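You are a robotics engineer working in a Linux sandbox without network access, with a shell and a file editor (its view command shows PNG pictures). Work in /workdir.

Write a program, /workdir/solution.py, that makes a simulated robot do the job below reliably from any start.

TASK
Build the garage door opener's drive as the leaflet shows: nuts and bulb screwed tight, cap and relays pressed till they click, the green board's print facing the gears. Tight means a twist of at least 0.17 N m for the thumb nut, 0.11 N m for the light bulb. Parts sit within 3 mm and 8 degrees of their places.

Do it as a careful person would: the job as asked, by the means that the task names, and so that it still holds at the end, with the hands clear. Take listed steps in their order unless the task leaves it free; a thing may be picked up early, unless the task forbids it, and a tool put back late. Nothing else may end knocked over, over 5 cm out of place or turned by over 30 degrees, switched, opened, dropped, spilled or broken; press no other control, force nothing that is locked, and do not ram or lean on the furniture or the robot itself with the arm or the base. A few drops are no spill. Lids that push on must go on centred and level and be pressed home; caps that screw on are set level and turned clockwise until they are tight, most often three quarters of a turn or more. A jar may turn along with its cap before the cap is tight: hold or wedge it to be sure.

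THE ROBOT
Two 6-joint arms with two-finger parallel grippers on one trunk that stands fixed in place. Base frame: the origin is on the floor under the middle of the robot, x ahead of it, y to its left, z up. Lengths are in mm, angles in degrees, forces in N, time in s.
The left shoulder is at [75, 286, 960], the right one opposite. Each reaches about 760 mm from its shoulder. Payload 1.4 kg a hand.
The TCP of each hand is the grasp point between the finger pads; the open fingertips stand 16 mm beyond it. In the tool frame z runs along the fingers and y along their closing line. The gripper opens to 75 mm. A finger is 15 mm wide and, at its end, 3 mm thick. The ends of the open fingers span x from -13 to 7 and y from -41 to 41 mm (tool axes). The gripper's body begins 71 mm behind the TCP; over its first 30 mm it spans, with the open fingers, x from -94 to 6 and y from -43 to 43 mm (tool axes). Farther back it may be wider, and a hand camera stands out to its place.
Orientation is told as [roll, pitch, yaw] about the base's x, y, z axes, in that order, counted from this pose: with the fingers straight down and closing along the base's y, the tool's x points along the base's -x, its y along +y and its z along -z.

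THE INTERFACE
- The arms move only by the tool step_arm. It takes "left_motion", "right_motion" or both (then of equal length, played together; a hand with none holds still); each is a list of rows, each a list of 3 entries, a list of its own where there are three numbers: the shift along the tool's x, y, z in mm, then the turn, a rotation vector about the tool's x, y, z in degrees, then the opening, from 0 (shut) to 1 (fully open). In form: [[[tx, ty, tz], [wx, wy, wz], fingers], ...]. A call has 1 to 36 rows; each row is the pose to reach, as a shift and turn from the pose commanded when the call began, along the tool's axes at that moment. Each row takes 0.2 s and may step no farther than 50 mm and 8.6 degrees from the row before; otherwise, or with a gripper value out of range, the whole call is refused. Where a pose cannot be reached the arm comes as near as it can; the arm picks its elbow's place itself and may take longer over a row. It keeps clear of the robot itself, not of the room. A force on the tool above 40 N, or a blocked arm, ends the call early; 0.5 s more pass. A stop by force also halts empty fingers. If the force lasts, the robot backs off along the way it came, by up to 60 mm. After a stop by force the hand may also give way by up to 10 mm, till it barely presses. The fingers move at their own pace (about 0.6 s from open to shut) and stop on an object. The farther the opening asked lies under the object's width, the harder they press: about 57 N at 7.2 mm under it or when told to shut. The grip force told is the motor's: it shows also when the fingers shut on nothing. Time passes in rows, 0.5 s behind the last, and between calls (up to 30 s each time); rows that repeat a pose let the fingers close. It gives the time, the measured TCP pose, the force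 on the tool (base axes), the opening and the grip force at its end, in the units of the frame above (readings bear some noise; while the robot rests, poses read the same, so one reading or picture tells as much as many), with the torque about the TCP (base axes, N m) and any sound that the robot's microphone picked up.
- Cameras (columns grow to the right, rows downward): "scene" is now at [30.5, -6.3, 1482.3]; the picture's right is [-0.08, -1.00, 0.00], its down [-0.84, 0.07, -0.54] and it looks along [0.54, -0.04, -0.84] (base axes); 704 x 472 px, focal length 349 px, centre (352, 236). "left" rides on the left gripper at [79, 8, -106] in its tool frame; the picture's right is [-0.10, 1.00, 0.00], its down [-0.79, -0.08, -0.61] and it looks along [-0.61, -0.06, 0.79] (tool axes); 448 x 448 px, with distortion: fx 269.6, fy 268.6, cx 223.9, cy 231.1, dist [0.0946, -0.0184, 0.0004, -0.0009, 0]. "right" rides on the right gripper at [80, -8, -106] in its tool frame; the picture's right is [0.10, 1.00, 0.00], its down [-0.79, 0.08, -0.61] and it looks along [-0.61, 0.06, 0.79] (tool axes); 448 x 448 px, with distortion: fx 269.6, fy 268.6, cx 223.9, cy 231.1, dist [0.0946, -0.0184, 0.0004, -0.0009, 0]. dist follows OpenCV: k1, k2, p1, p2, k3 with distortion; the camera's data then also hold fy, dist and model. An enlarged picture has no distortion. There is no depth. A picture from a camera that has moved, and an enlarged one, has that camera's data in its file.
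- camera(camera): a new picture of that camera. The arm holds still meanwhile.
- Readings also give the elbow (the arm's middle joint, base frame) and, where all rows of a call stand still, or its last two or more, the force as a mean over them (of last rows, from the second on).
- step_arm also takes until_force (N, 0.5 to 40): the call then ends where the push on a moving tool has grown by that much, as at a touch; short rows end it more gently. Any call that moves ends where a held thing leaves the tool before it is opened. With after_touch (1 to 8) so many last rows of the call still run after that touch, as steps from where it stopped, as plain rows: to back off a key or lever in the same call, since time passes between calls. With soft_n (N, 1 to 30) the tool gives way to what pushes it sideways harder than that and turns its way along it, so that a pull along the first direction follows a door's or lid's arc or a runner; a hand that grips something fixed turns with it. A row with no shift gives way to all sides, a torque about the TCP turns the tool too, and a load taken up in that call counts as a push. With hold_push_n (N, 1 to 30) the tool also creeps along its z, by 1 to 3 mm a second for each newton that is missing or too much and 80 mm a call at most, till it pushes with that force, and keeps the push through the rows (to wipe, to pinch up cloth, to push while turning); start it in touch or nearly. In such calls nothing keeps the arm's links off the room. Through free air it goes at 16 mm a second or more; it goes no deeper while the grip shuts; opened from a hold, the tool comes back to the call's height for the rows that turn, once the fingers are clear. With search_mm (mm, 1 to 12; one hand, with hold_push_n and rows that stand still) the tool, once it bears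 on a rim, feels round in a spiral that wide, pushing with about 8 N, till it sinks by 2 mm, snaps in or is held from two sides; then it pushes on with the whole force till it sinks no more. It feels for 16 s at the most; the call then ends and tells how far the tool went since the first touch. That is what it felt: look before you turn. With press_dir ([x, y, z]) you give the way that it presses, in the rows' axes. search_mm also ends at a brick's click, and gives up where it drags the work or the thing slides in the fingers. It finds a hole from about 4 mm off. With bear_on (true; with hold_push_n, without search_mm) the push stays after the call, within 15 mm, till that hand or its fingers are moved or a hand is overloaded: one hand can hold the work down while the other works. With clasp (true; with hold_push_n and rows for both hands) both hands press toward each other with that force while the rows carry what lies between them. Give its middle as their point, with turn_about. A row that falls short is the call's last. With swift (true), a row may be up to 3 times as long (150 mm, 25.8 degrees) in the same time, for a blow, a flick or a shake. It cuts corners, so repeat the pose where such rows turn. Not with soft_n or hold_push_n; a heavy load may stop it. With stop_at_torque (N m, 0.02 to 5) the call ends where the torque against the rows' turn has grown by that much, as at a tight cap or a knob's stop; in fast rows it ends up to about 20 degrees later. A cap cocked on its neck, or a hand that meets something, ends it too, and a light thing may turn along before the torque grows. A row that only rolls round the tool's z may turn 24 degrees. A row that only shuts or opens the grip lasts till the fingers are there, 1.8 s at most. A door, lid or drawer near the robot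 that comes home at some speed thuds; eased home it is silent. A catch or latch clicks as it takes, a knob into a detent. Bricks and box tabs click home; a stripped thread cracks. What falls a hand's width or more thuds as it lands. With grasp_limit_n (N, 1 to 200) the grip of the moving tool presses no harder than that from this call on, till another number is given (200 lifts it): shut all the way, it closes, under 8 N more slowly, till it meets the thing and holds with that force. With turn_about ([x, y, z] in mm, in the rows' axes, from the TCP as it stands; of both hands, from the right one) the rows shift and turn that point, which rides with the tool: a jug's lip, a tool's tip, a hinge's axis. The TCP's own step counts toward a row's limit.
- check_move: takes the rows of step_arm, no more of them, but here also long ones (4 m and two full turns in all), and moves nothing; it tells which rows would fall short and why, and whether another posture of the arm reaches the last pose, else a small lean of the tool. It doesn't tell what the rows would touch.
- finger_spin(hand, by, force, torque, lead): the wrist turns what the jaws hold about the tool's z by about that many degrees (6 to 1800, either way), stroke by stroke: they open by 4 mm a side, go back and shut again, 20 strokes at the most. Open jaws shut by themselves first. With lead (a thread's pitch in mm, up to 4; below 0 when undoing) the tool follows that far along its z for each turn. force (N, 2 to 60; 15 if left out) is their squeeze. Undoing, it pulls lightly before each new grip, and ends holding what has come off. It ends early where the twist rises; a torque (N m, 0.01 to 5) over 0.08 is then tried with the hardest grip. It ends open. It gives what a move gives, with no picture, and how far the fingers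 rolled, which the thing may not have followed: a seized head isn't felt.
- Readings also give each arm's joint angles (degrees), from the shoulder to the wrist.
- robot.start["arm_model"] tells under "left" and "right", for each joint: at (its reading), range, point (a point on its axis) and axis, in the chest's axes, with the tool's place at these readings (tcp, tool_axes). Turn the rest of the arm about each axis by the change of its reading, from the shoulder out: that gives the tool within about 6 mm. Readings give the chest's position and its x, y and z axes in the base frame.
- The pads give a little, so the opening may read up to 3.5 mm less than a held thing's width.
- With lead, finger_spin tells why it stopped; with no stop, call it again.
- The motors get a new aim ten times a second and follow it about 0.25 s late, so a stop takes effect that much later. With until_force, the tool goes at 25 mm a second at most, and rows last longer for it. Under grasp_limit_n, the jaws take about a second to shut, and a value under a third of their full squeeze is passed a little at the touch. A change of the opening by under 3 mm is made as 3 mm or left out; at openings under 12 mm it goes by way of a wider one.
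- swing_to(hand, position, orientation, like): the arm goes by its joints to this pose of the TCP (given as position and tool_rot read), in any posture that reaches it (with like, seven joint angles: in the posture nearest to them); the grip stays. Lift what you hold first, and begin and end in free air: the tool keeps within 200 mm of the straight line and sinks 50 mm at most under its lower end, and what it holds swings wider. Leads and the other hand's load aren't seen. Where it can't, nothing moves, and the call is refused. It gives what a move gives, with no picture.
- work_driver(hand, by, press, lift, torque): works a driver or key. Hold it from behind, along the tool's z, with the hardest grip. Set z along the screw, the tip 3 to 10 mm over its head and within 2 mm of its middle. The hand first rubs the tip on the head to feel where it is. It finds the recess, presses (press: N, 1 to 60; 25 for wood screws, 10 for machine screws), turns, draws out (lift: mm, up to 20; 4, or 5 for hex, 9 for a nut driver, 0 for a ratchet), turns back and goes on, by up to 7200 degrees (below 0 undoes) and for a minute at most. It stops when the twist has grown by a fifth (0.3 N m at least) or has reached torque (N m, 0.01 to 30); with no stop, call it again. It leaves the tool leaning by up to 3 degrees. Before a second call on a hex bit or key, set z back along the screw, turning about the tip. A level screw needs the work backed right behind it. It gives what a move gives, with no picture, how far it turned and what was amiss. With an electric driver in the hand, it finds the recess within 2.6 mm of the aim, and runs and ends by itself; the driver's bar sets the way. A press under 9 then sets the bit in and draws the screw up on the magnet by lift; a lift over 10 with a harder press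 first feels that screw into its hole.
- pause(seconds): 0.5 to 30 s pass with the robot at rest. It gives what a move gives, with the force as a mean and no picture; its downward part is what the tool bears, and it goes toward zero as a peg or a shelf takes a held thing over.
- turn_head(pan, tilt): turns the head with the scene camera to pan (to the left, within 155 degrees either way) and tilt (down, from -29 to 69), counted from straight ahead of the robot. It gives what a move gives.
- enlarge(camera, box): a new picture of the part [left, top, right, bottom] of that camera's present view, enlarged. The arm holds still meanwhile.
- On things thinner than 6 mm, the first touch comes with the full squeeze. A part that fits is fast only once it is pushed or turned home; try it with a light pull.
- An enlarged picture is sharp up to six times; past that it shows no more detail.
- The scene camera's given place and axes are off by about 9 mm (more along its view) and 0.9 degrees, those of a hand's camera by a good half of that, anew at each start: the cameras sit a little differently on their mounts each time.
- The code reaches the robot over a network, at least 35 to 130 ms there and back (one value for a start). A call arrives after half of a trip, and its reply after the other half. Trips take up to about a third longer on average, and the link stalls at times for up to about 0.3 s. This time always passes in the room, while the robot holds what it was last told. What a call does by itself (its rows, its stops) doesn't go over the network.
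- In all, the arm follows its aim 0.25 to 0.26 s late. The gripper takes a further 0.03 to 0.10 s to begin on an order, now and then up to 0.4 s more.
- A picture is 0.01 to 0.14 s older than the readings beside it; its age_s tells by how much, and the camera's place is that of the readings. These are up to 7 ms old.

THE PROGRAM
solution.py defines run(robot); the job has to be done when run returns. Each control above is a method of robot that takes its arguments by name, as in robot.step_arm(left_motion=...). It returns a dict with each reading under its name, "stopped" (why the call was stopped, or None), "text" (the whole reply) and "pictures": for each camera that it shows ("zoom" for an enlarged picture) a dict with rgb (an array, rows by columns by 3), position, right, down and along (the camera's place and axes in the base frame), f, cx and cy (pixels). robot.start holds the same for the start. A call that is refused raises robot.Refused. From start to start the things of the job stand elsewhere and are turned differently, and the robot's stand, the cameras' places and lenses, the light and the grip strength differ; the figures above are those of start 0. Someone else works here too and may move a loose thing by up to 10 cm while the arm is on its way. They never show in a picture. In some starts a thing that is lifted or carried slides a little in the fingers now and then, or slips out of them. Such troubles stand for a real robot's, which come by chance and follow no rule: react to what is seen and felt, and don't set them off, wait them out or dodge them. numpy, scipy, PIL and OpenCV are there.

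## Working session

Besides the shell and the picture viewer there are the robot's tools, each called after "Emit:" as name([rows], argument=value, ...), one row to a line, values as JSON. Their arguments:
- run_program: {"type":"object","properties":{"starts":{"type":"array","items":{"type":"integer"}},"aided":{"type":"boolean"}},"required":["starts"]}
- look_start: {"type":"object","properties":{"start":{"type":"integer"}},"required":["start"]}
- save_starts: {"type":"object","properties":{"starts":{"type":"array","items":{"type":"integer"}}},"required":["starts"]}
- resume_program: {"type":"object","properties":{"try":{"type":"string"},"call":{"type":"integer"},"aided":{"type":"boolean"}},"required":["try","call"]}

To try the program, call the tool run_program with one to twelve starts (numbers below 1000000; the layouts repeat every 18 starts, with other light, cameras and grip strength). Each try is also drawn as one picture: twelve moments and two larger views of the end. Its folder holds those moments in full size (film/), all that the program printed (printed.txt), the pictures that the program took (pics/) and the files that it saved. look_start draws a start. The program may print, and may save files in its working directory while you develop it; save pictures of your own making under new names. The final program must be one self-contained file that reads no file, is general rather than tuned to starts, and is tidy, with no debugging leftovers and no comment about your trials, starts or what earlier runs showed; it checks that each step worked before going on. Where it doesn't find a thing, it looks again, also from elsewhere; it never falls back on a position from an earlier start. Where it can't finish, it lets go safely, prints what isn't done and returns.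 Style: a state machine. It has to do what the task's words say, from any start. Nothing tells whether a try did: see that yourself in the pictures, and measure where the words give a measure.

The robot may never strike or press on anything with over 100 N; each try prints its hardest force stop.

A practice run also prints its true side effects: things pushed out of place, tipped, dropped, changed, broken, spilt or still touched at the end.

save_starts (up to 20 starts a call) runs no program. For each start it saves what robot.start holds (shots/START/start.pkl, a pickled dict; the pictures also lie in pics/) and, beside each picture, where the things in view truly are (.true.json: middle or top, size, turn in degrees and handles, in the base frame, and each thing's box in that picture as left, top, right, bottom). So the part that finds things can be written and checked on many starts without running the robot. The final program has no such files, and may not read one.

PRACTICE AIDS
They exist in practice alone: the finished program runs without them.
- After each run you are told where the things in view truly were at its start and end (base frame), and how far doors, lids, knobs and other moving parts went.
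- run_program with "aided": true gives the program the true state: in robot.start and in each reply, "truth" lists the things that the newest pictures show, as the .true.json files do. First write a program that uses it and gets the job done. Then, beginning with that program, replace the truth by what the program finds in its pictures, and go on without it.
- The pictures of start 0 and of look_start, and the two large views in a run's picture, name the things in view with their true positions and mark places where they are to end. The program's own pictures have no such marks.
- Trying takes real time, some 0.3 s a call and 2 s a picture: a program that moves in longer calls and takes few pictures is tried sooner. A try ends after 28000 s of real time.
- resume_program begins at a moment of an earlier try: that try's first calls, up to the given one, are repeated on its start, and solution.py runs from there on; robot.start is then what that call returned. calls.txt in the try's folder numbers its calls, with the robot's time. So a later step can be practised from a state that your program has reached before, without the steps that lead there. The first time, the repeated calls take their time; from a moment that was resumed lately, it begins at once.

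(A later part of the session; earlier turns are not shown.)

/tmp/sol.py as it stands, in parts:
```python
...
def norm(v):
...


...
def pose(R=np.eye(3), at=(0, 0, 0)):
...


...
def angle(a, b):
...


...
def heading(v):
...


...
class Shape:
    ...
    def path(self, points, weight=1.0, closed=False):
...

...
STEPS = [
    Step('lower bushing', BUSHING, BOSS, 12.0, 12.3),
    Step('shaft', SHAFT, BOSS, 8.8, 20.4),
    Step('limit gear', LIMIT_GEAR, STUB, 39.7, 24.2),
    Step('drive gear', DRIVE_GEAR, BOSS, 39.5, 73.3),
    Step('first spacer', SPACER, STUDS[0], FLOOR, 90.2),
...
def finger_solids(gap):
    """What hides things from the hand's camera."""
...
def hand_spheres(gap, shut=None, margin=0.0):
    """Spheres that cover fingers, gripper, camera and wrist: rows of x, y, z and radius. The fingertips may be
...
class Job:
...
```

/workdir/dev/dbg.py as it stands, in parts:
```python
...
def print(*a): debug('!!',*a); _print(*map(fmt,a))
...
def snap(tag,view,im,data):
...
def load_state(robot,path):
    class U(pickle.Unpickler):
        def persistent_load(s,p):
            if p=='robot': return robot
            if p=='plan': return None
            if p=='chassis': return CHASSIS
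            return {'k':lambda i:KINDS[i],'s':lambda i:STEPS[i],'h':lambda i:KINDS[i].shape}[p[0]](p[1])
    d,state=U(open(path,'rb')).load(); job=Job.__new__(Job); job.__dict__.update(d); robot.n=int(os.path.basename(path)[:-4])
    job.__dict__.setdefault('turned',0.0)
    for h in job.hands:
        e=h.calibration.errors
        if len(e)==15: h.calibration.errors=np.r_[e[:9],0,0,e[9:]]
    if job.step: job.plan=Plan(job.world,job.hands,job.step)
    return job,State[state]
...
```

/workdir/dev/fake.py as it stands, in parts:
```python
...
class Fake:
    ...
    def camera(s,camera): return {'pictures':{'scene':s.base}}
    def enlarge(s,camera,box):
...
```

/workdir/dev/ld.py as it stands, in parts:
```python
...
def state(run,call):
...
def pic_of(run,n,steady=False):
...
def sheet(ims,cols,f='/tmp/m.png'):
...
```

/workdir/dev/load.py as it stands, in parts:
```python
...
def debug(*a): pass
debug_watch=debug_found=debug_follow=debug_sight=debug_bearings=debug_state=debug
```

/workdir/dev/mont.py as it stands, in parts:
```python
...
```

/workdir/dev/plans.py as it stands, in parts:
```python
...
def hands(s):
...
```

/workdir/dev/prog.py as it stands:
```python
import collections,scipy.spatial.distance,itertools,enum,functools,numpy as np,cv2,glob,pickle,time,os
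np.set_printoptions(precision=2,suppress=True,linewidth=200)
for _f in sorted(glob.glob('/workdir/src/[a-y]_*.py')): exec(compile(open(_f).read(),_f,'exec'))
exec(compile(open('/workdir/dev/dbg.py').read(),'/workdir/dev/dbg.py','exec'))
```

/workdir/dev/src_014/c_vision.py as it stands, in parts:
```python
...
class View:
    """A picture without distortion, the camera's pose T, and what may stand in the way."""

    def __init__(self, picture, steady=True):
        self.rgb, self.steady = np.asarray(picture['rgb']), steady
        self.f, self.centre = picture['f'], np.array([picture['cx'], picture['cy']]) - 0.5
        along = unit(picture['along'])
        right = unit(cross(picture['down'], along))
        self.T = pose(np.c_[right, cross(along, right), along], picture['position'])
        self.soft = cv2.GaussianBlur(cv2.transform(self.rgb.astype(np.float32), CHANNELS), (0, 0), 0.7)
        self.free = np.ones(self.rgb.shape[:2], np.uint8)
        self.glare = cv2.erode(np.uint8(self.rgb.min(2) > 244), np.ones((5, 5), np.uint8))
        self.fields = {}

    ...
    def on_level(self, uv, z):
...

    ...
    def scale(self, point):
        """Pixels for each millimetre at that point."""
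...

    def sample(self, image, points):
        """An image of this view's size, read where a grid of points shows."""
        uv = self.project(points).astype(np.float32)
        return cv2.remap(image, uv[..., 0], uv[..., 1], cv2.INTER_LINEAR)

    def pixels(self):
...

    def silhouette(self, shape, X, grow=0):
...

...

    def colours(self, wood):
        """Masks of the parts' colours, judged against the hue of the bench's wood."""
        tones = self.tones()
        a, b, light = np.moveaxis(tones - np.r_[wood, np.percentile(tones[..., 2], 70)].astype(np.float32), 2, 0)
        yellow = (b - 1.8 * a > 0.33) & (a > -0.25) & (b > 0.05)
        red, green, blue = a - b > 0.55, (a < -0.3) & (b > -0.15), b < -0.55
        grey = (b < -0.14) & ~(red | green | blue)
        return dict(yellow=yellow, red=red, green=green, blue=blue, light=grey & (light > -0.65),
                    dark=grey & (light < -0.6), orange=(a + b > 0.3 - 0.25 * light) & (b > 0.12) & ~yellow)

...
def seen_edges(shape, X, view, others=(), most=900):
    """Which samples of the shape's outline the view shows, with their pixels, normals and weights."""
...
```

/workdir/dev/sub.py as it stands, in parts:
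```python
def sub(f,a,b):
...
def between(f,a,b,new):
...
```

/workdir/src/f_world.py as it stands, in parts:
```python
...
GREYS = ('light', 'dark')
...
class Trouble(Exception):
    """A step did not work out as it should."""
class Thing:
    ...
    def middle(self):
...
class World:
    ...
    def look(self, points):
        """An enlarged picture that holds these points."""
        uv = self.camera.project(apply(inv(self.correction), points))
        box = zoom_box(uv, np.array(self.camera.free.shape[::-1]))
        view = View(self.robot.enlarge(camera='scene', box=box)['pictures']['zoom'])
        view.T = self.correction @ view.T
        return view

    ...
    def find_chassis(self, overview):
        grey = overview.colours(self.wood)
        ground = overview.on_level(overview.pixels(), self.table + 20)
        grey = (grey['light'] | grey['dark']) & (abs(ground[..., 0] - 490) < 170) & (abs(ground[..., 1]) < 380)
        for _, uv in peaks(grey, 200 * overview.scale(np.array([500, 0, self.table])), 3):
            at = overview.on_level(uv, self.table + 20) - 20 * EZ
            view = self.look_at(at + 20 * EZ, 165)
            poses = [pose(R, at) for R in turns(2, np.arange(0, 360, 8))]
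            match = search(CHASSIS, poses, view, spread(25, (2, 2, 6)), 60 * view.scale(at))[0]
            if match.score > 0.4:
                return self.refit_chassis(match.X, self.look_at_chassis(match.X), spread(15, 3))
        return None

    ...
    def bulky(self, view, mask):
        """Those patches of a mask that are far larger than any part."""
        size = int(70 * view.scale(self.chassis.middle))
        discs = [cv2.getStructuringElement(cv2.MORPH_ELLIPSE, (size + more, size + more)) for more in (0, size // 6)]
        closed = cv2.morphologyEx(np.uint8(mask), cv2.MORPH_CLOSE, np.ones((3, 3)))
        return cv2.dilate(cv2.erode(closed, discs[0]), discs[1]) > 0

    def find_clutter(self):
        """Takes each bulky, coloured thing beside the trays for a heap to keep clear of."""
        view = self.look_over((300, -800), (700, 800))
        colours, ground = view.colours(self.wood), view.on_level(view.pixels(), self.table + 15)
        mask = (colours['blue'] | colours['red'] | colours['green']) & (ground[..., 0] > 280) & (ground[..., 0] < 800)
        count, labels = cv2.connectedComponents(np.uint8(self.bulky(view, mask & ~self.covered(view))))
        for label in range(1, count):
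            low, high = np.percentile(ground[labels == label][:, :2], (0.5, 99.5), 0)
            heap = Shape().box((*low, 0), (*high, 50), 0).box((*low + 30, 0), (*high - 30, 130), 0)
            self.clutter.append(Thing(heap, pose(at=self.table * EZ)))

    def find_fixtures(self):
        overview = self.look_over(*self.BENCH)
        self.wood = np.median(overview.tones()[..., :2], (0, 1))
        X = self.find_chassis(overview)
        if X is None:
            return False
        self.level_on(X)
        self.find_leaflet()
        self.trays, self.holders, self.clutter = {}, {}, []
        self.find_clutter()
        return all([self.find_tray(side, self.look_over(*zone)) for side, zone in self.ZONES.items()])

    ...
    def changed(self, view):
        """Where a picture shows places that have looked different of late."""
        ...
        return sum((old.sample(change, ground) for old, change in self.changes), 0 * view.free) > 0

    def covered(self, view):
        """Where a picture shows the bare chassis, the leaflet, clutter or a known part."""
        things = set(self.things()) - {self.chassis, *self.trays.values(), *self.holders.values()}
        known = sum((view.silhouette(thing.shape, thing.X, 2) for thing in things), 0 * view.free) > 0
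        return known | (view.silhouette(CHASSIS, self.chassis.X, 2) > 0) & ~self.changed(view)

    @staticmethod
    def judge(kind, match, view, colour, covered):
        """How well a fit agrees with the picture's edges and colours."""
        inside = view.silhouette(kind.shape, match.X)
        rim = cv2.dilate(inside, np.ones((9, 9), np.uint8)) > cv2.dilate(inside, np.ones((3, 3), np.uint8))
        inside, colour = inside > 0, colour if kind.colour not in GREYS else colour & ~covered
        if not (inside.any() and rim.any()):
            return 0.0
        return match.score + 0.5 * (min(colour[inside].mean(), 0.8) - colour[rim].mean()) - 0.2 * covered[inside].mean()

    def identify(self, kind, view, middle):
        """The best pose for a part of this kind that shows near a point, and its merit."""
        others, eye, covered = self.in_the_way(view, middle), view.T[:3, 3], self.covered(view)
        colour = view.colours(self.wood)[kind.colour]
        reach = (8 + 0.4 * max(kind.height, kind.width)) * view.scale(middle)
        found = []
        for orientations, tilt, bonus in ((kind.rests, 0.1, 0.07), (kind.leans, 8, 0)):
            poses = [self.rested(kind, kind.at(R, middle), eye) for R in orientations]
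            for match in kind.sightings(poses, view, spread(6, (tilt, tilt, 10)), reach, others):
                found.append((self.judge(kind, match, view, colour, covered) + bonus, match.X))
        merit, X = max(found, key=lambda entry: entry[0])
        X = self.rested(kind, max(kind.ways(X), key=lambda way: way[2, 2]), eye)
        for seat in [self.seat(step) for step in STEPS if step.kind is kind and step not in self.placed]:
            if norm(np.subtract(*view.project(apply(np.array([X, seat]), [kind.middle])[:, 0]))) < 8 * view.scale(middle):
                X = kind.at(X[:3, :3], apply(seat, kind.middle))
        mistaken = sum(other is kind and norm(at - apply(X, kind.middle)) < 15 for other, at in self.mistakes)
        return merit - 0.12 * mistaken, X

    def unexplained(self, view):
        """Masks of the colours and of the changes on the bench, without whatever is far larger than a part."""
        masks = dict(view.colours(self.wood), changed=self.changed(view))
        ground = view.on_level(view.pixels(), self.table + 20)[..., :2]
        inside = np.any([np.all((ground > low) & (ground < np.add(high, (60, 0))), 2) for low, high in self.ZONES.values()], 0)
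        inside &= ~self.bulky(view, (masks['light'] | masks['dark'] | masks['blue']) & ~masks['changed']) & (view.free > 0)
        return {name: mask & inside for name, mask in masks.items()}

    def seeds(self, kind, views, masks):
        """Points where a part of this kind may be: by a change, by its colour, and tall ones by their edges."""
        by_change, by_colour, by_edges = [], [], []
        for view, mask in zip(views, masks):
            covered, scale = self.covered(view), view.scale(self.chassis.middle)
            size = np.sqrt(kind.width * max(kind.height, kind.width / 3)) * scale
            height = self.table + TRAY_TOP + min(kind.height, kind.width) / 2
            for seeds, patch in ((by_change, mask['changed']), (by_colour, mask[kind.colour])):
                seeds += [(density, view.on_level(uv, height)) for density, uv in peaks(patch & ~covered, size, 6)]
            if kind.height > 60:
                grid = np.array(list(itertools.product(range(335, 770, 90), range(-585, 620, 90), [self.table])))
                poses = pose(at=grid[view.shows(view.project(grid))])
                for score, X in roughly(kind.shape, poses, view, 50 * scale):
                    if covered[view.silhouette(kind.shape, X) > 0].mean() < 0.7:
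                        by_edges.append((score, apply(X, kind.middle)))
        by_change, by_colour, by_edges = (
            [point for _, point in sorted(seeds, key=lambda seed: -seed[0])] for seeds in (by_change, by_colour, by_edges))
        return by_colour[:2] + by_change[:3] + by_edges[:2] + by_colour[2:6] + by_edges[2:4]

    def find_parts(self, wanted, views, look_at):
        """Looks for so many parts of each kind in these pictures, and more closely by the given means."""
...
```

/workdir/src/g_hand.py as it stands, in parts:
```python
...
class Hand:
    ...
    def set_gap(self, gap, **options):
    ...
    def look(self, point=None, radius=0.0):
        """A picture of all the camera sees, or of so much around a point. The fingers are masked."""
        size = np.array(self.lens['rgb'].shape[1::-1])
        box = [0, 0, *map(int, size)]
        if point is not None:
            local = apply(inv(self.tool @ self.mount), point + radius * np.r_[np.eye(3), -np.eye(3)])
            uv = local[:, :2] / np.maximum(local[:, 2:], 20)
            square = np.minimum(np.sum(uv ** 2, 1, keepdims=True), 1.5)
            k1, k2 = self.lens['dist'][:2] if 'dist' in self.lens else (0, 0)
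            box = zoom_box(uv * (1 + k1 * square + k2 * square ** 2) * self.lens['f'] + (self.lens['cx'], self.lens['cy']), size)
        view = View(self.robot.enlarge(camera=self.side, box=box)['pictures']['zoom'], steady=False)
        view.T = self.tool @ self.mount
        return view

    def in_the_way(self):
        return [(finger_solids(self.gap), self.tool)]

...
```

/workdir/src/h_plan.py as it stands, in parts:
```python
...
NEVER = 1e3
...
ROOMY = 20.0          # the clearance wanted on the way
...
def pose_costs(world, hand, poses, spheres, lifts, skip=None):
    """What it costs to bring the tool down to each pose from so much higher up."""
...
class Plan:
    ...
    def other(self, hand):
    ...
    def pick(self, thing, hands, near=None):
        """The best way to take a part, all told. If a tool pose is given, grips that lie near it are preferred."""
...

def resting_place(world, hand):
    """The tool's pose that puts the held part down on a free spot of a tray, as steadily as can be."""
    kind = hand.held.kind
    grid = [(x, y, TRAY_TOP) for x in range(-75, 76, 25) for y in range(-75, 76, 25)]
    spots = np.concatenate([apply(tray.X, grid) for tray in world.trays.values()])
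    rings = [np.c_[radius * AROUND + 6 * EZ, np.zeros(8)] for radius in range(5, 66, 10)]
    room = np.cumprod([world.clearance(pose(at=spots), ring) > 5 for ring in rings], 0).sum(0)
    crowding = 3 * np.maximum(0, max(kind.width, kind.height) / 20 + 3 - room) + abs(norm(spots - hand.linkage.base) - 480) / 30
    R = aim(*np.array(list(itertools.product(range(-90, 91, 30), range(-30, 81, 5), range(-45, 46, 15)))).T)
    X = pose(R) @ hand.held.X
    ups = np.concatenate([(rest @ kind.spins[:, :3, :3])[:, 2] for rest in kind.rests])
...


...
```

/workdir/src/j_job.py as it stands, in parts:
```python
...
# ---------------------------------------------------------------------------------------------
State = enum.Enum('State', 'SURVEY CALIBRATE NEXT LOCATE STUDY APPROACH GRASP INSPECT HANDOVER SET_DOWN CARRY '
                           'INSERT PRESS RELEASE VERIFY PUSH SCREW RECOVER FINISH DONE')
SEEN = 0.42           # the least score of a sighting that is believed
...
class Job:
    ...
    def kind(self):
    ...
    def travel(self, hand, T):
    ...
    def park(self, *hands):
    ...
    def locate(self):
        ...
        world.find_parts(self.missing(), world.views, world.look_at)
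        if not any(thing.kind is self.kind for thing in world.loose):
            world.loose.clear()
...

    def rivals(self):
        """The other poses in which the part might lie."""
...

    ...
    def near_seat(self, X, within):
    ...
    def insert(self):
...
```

View /tmp/m.png

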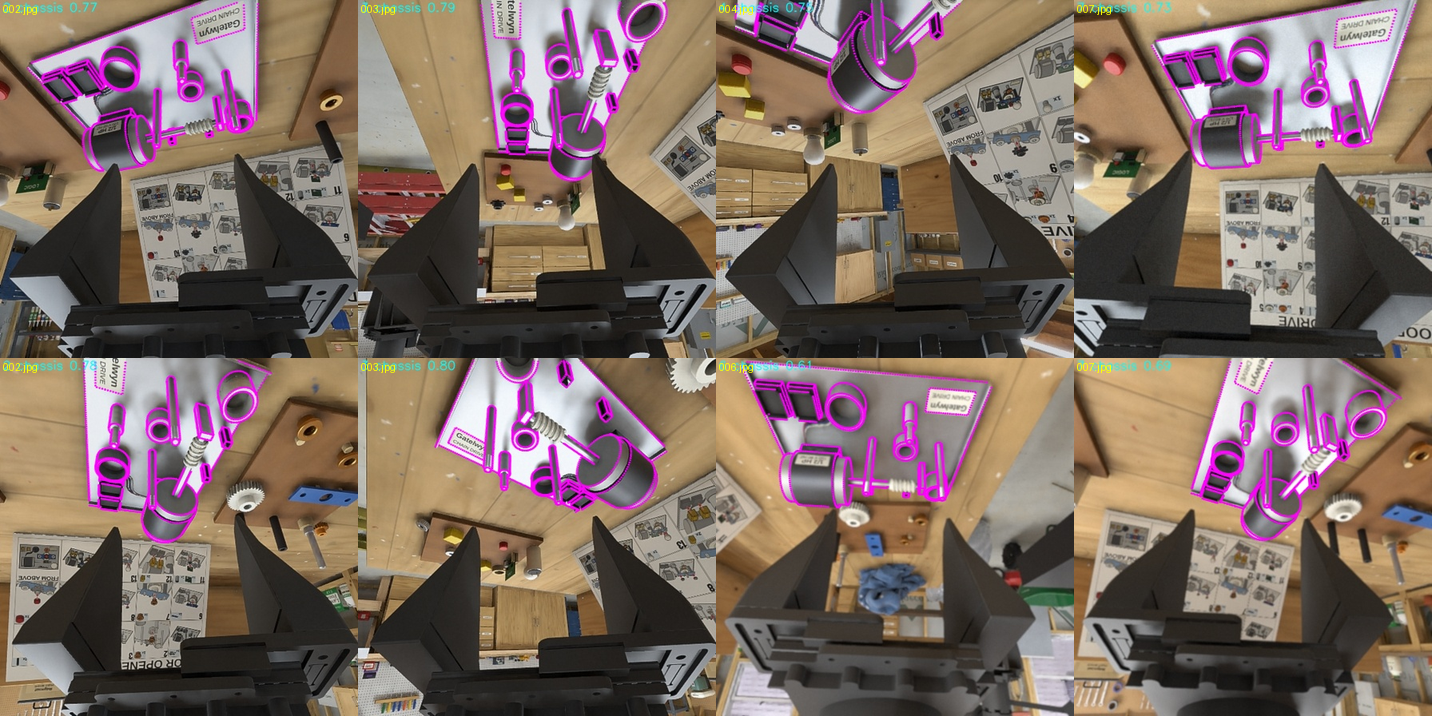

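```bash
cd /workdir/dev; export OMP_NUM_THREADS=1; python - <<'E'
from sub import *
sub('c_vision.py',"""    \"\"\"A picture without distortion, the camera's pose T, and what may stand in the way.\"\"\"

    def __init__(self, picture, steady=True):
        self.rgb, self.steady = np.asarray(picture['rgb']), steady
""","""    \"\"\"A picture without distortion, the camera's pose T, the pixels that are free to be used, and the hue that the
    bench's wood has in this camera.\"\"\"

    def __init__(self, picture, steady=True, wood=None):
        self.rgb, self.steady, self.wood = np.asarray(picture['rgb']), steady, wood
""")
sub('c_vision.py',"""    def colours(self, wood):
        \"\"\"Masks of the parts' colours, judged against the hue of the bench's wood.\"\"\"
        tones = self.tones()
        a, b, light = np.moveaxis(tones - np.r_[wood, np.percentile(tones[..., 2], 70)].astype(np.float32), 2, 0)
""","""    def colours(self):
        \"\"\"Masks of the parts' colours, judged against the wood's.\"\"\"
        tones = self.tones()
        a, b, light = np.moveaxis(tones - np.float32([*self.wood, np.percentile(tones[..., 2], 70)]), 2, 0)
""")
sub('c_vision.py',"""    def sample(self, image, points):""","""    def scale_on_level(self, z):
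        return self.scale(self.on_level(self.pixels()[self.free > 0].mean(0), z))

    def sample(self, image, points):""")
sub('f_world.py',"view = View(self.robot.enlarge(camera='scene', box=box)['pictures']['zoom'])","view = View(self.robot.enlarge(camera='scene', box=box)['pictures']['zoom'], wood=self.wood)")
sub('f_world.py',"grey = overview.colours(self.wood)","grey = overview.colours()")
sub('f_world.py',"colours, ground = view.colours(self.wood),","colours, ground = view.colours(),")
sub('f_world.py',"self.wood = np.median(","self.wood = overview.wood = np.median(")
sub('f_world.py',"view.colours(self.wood)[kind.colour]","view.colours()[kind.colour]")
sub('f_world.py',"dict(view.colours(self.wood),","dict(view.colours(),")
sub('f_world.py',"size = int(70 * view.scale(self.chassis.middle))","size = int(70 * view.scale_on_level(self.table))")
sub('f_world.py',"covered, scale = self.covered(view), view.scale(self.chassis.middle)","covered, scale = self.covered(view, kind), view.scale_on_level(self.table + 40)")
between('f_world.py',"    def covered(self, view):","    @staticmethod\n    def judge",'''    def covered(self, view, kind=None):
        """Where a picture shows the leaflet, clutter, a known part, or the bare chassis unless the kind stands out on it."""
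        things = set(self.things()) - {self.chassis, *self.trays.values(), *self.holders.values()}
        known = sum((view.silhouette(thing.shape, thing.X, 2) for thing in things), 0 * view.free) > 0
        if kind and kind.colour not in GREYS:
            return known
        return known | (view.silhouette(CHASSIS, self.chassis.X, 2) > 0) & ~self.changed(view)

    def bare_wood(self, view):
        """The hue of the bare bench in a picture."""
        ground = view.on_level(view.pixels(), self.table)
        bare = (abs(ground[..., 0] - 520) < 260) & (abs(ground[..., 1]) < 650) & (view.free > 0)
        bare &= sum(view.silhouette(thing.shape, thing.X, 6) for thing in self.things()) == 0
        return np.median(view.tones()[bare, :2], 0) if bare.sum() > 500 else self.wood

''')
sub('f_world.py',"others, eye, covered = self.in_the_way(view, middle), view.T[:3, 3], self.covered(view)","others, eye, covered = self.in_the_way(view, middle), view.T[:3, 3], self.covered(view, kind)")
sub('g_hand.py','''"""A picture of all the camera sees, or of so much around a point. The fingers are masked."""''','''"""A picture of all the camera sees, or of so much around a point."""''')
sub('g_hand.py',"""    def in_the_way(self):
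        return [(finger""","""    def look_around(self, point=None, radius=0.0, wood=None):
        \"\"\"A picture in which to look for parts as in the scene camera's, with the fingers masked.\"\"\"
        view = self.look(point, radius)
        view.steady, view.wood, view.free = True, wood, 1 - view.silhouette(*self.in_the_way()[0], 3)
        return view

    def in_the_way(self):
        return [(finger""")
sub('h_plan.py',"def resting_place(world, hand):",'''def lookouts(world, hands):
    """Hands with tool poses from which their cameras overlook the trays and the chassis, from several sides."""
    lean, far = np.array(list(itertools.product(range(0, 51, 10), (190, 160, 130)))).T
    spheres = hand_spheres(FULLY_OPEN) + (0, 0, 0, ROOMY)
    for turns_tried, hand in itertools.product(((-45, 45), (0,)), hands):
        for thing, turn in itertools.product((world.trays[hand.side], world.chassis), turns_tried):
            R = aim(heading(thing.middle - hand.linkage.base) + turn, lean)
            poses = pose(R, thing.X[:3, 3]) @ pose(at=np.outer(far, (0.33, 0, -0.94)) - 50 * EX)
            costs = pose_costs(world, hand, poses, spheres, (0,)) + lean / 10 - far / 30
            if costs.min() < NEVER / 2:
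                yield hand, poses[np.argmin(costs)]


def resting_place(world, hand):''')
sub('j_job.py',"""State = enum.Enum('State', 'SURVEY CALIBRATE NEXT LOCATE STUDY APPROACH GRASP INSPECT HANDOVER SET_DOWN CARRY '
                           'INSERT PRESS""","""State = enum.Enum('State', 'SURVEY CALIBRATE NEXT LOCATE SEARCH STUDY APPROACH GRASP INSPECT HANDOVER SET_DOWN CARRY '
                           'INSERT PRESS""")
between('j_job.py',"        if not any(thing.kind is self.kind for thing in world.loose):","    def rivals(self):",'''        if not self.candidates():
            known, world.loose = world.loose, []
            world.find_parts(collections.Counter([self.kind]), world.views, world.look_at)
            found = [thing.middle for thing in world.loose]
            world.loose += [thing for thing in known if all(norm(thing.middle - at) > 20 for at in found)]
        parts = self.candidates()
        if len(parts) > 1:
            parts.sort(key=lambda thing: (not self.near_seat(thing.X, 15), self.plan.pick(thing, self.hands).cost))
        self.part = parts[0] if parts else None
        return State.STUDY if parts else State.SEARCH

    def search(self):
        """Looks for the part from elsewhere, with the hands' cameras."""
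        world = self.world
        for hand, T in lookouts(world, self.hands):
            self.park(self.plan.other(hand))
            hand.set_gap(FULLY_OPEN)
            self.travel(hand, T)
            view = hand.look_around()
            view.wood = world.bare_wood(view)
            world.find_parts(collections.Counter([self.kind]), [view], functools.partial(hand.look_around, wood=view.wood))
            debug_search(world, view, self.kind)
            if self.candidates():
                self.part = self.candidates()[0]
                return State.STUDY
        raise Trouble('the part is not to be seen')

    def candidates(self):
        return [thing for thing in self.world.loose if thing.kind is self.kind]

''')
E
cat >> dbg.py <<'E'
def debug_search(world,view,kind):
    im=view.rgb.copy(); im[view.free==0]//=3
    for t in world.loose:
        if t.kind is kind:
            for u in seen_edges(t.shape,t.X,view,most=3000)[1]: cv2.circle(im,tuple(np.rint(u*8).astype(int)),5,(255,0,255),-1,cv2.LINE_AA,3)
    n=snap(f'search {kind.name}',view,im,dict(kind=kind.name,wood=view.wood)); debug(f'#{n} search',view.wood,world.wood,[t.middle.round() for t in world.loose if t.kind is kind])
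E
sed -i 's/^debug_watch=/debug_search=debug_watch=/' load.py
sed -i "s/    job.__dict__.setdefault('turned',0.0)/    job.__dict__.setdefault('turned',0.0)\n    for v in job.world.views: v.wood=job.world.wood/" dbg.py
cat > /tmp/b.py <<'E'
import sys; sys.path.insert(0,'/workdir/dev')
from plans import *
for run in sys.argv[1:]:
    W=world(run); H=hands(int(run.split('start')[1])%18)
    print(run,[(h.side[0],int(angle(-T[:3,2],EZ)),int(T[2,3]-W.table)) for h,T in lookouts(W,H)])
E
python /tmp/b.py 008_start6 008_start1 011_start13 &  python fake.py 008_start3 011_start9 011_start16; wait
```

```text
008_start6 [('l', 9, 173), ('l', 9, 173), ('l', 29, 148), ('l', 29, 148), ('r', 9, 172), ('r', 9, 172), ('r', 29, 148), ('r', 29, 148), ('l', 9, 173), ('l', 19, 163), ('r', 9, 172), ('r', 19, 163)]
008_start1 [('l', 9, 172), ('l', 9, 172), ('l', 9, 173), ('l', 9, 173), ('r', 9, 169), ('r', 9, 169), ('r', 39, 128), ('r', 39, 128), ('l', 9, 172), ('l', 9, 173), ('r', 9, 169), ('r', 29, 148)]
011_start13 [('l', 9, 173), ('l', 9, 173), ('l', 19, 163), ('l', 19, 163), ('r', 9, 171), ('r', 9, 171), ('r', 29, 148), ('r', 29, 148), ('l', 9, 173), ('l', 19, 163), ('r', 9, 171), ('r', 29, 148)]
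True True 2.8 27.6 3 17 chassis [-12.8   3.6 -14.5  -0.9] relay? [ 507. -183.  756.] t72; bulb? [ 707. -383.  759.] t79
True True 5.7 26.2 9 17 chassis [ -3.4  13.9 -10.8   0.3] board d[ 8. -1. -2.] t0/1; relay? [ 530. -229.  760.] t90; bulb? [ 680. -225.  759.] t79
True True 7.0 37.5 16 17 chassis [  3.1   6.4 -11.9   0.8] bulb? [ 565. -385.  786.] t0; capacitor d[-9.  3.  8.] t0/0; spacer? [568. 266. 785.] t0
```

```bash
cd /workdir/dev; export OMP_NUM_THREADS=1; grep -n "def search\|def candidates\|def lookouts\|def look_around\|def bare_wood" ../src/*.py; cat > opts.py <<'E'
def OPTS(s):
    loc=Job.locate; done=set(); pick={STEPS[(s*3+k*7)%17] for k in range(2)}
    def locate(self):
        r=loc(self)
        if self.step in pick and self.step not in done and r is State.STUDY:
            done.add(self.step); debug('HIDDEN',[t.middle.round() for t in self.candidates()])
            self.world.loose=[t for t in self.world.loose if t.kind is not self.kind]; self.part=None
            return State.SEARCH
        return r
    Job.locate=locate
    return dict(only=None,limit=12000,troubles=4)
E
python build.py /tmp/sol.py && python -c "
import sys; sys.path.insert(0,'/tmp'); import sol; print('ok')
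for s in (21,22,23,25,26,29,31,32,34,35): print(s,s%18,[sol.STEPS[(s*3+k*7)%17].name for k in range(2)])"; cat ../solution.py | head -3; df -h /workdir | tail -1; du -sh ../runs
```

```text
../src/c_vision.py:209:def search(shape, poses, view, stiffness, reach, others=(), best=3, turning=False, reaches=(10, 7, 5, 3)):
../src/f_world.py:252:    def bare_wood(self, view):
../src/g_hand.py:194:    def look_around(self, point=None, radius=0.0, wood=None):
../src/h_plan.py:216:def lookouts(world, hands):
../src/j_job.py:156:    def search(self):
../src/j_job.py:172:    def candidates(self):
2528 lines; over 120: 29 max 165
ok
21 3 ['board', 'limit gear']
22 4 ['second relay', 'second spacer']
23 5 ['shaft', 'first thumb nut']
25 7 ['upper bushing', 'first relay']
26 8 ['sprocket', 'lower bushing']
29 11 ['limit gear', 'second thumb nut']
31 13 ['first thumb nut', 'second relay']
32 14 ['cap', 'shaft']
34 16 ['lower bushing', 'upper bushing']
35 17 ['drive gear', 'sprocket']
import sys,os,glob
sys.path.insert(0,'/workdir/dev')
from prog import *
/dev/vda        252G   19G   63G  23% /
17G	../runs
```

```bash
cd /workdir/dev; export OMP_NUM_THREADS=1; cat > /tmp/b.py <<'E'
import sys; sys.path.insert(0,'/workdir/dev')
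from ld import *
ims=[]
for run,n,kinds in (('014_start27',2,(PLATE,BUSHING,DRIVE_GEAR,SPACER)),('014_start30',4,(RELAY,CAP,NUT,BULB))):
    job=state(run,sorted(int(os.path.basename(f)[:-4]) for f in glob.glob(f'/workdir/runs/{run}/st/*.pkl'))[0]); W=job.world
    d,v=pic_of(run,n,True); v.free=1-v.silhouette(finger_solids(d['gap']),d['tool'],3); v.wood=W.bare_wood(v); print(v.wood,W.wood,v.scale_on_level(W.table))
    for k in kinds:
        known=[t.middle.round() for t in W.loose if t.kind is k]; W.loose=[t for t in W.loose if t.kind is not k]; t=time.time()
        W.find_parts(collections.Counter([k]),[v],lambda p,r:v); print(k.name,known,[t.middle.round() for t in W.loose if t.kind is k],round(time.time()-t,1))
    im=v.rgb.copy(); im[v.free==0]//=3
    for t in W.loose:
        if t.kind in kinds:
            for u in seen_edges(t.shape,t.X,v)[1]: cv2.circle(im,tuple(np.rint(u).astype(int)),1,(255,0,255),-1)
    ims.append(im)
sheet(ims,2)
E
python /tmp/b.py
```

```text
[0.17 0.31] [0.21 0.33] 0.8301688637596855
plate [array([494., 464., 768.])] [array([491., 458., 768.])] 0.8
bushing [array([392., 343., 764.]), array([421., 432., 765.])] [array([390., 339., 765.])] 0.9
drive gear [array([521., 331., 770.])] [array([520., 328., 770.])] 0.7
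spacer [array([579., 425., 791.]), array([580., 352., 791.])] [array([577., 421., 791.])] 0.6
[0.16 0.3 ] [0.14 0.27] 0.6116516131343142
relay [array([ 467., -323.,  736.]), array([ 503., -382.,  736.])] [array([ 468., -335.,  736.])] 0.8
cap [array([ 466., -278.,  732.])] [array([ 466., -288.,  733.])] 1.2
thumb nut [array([ 577., -409.,  733.]), array([ 564., -458.,  733.])] [array([ 586., -429.,  733.])] 0.9
bulb [array([ 631., -438.,  764.])] [array([ 639., -457.,  764.])] 0.8
```

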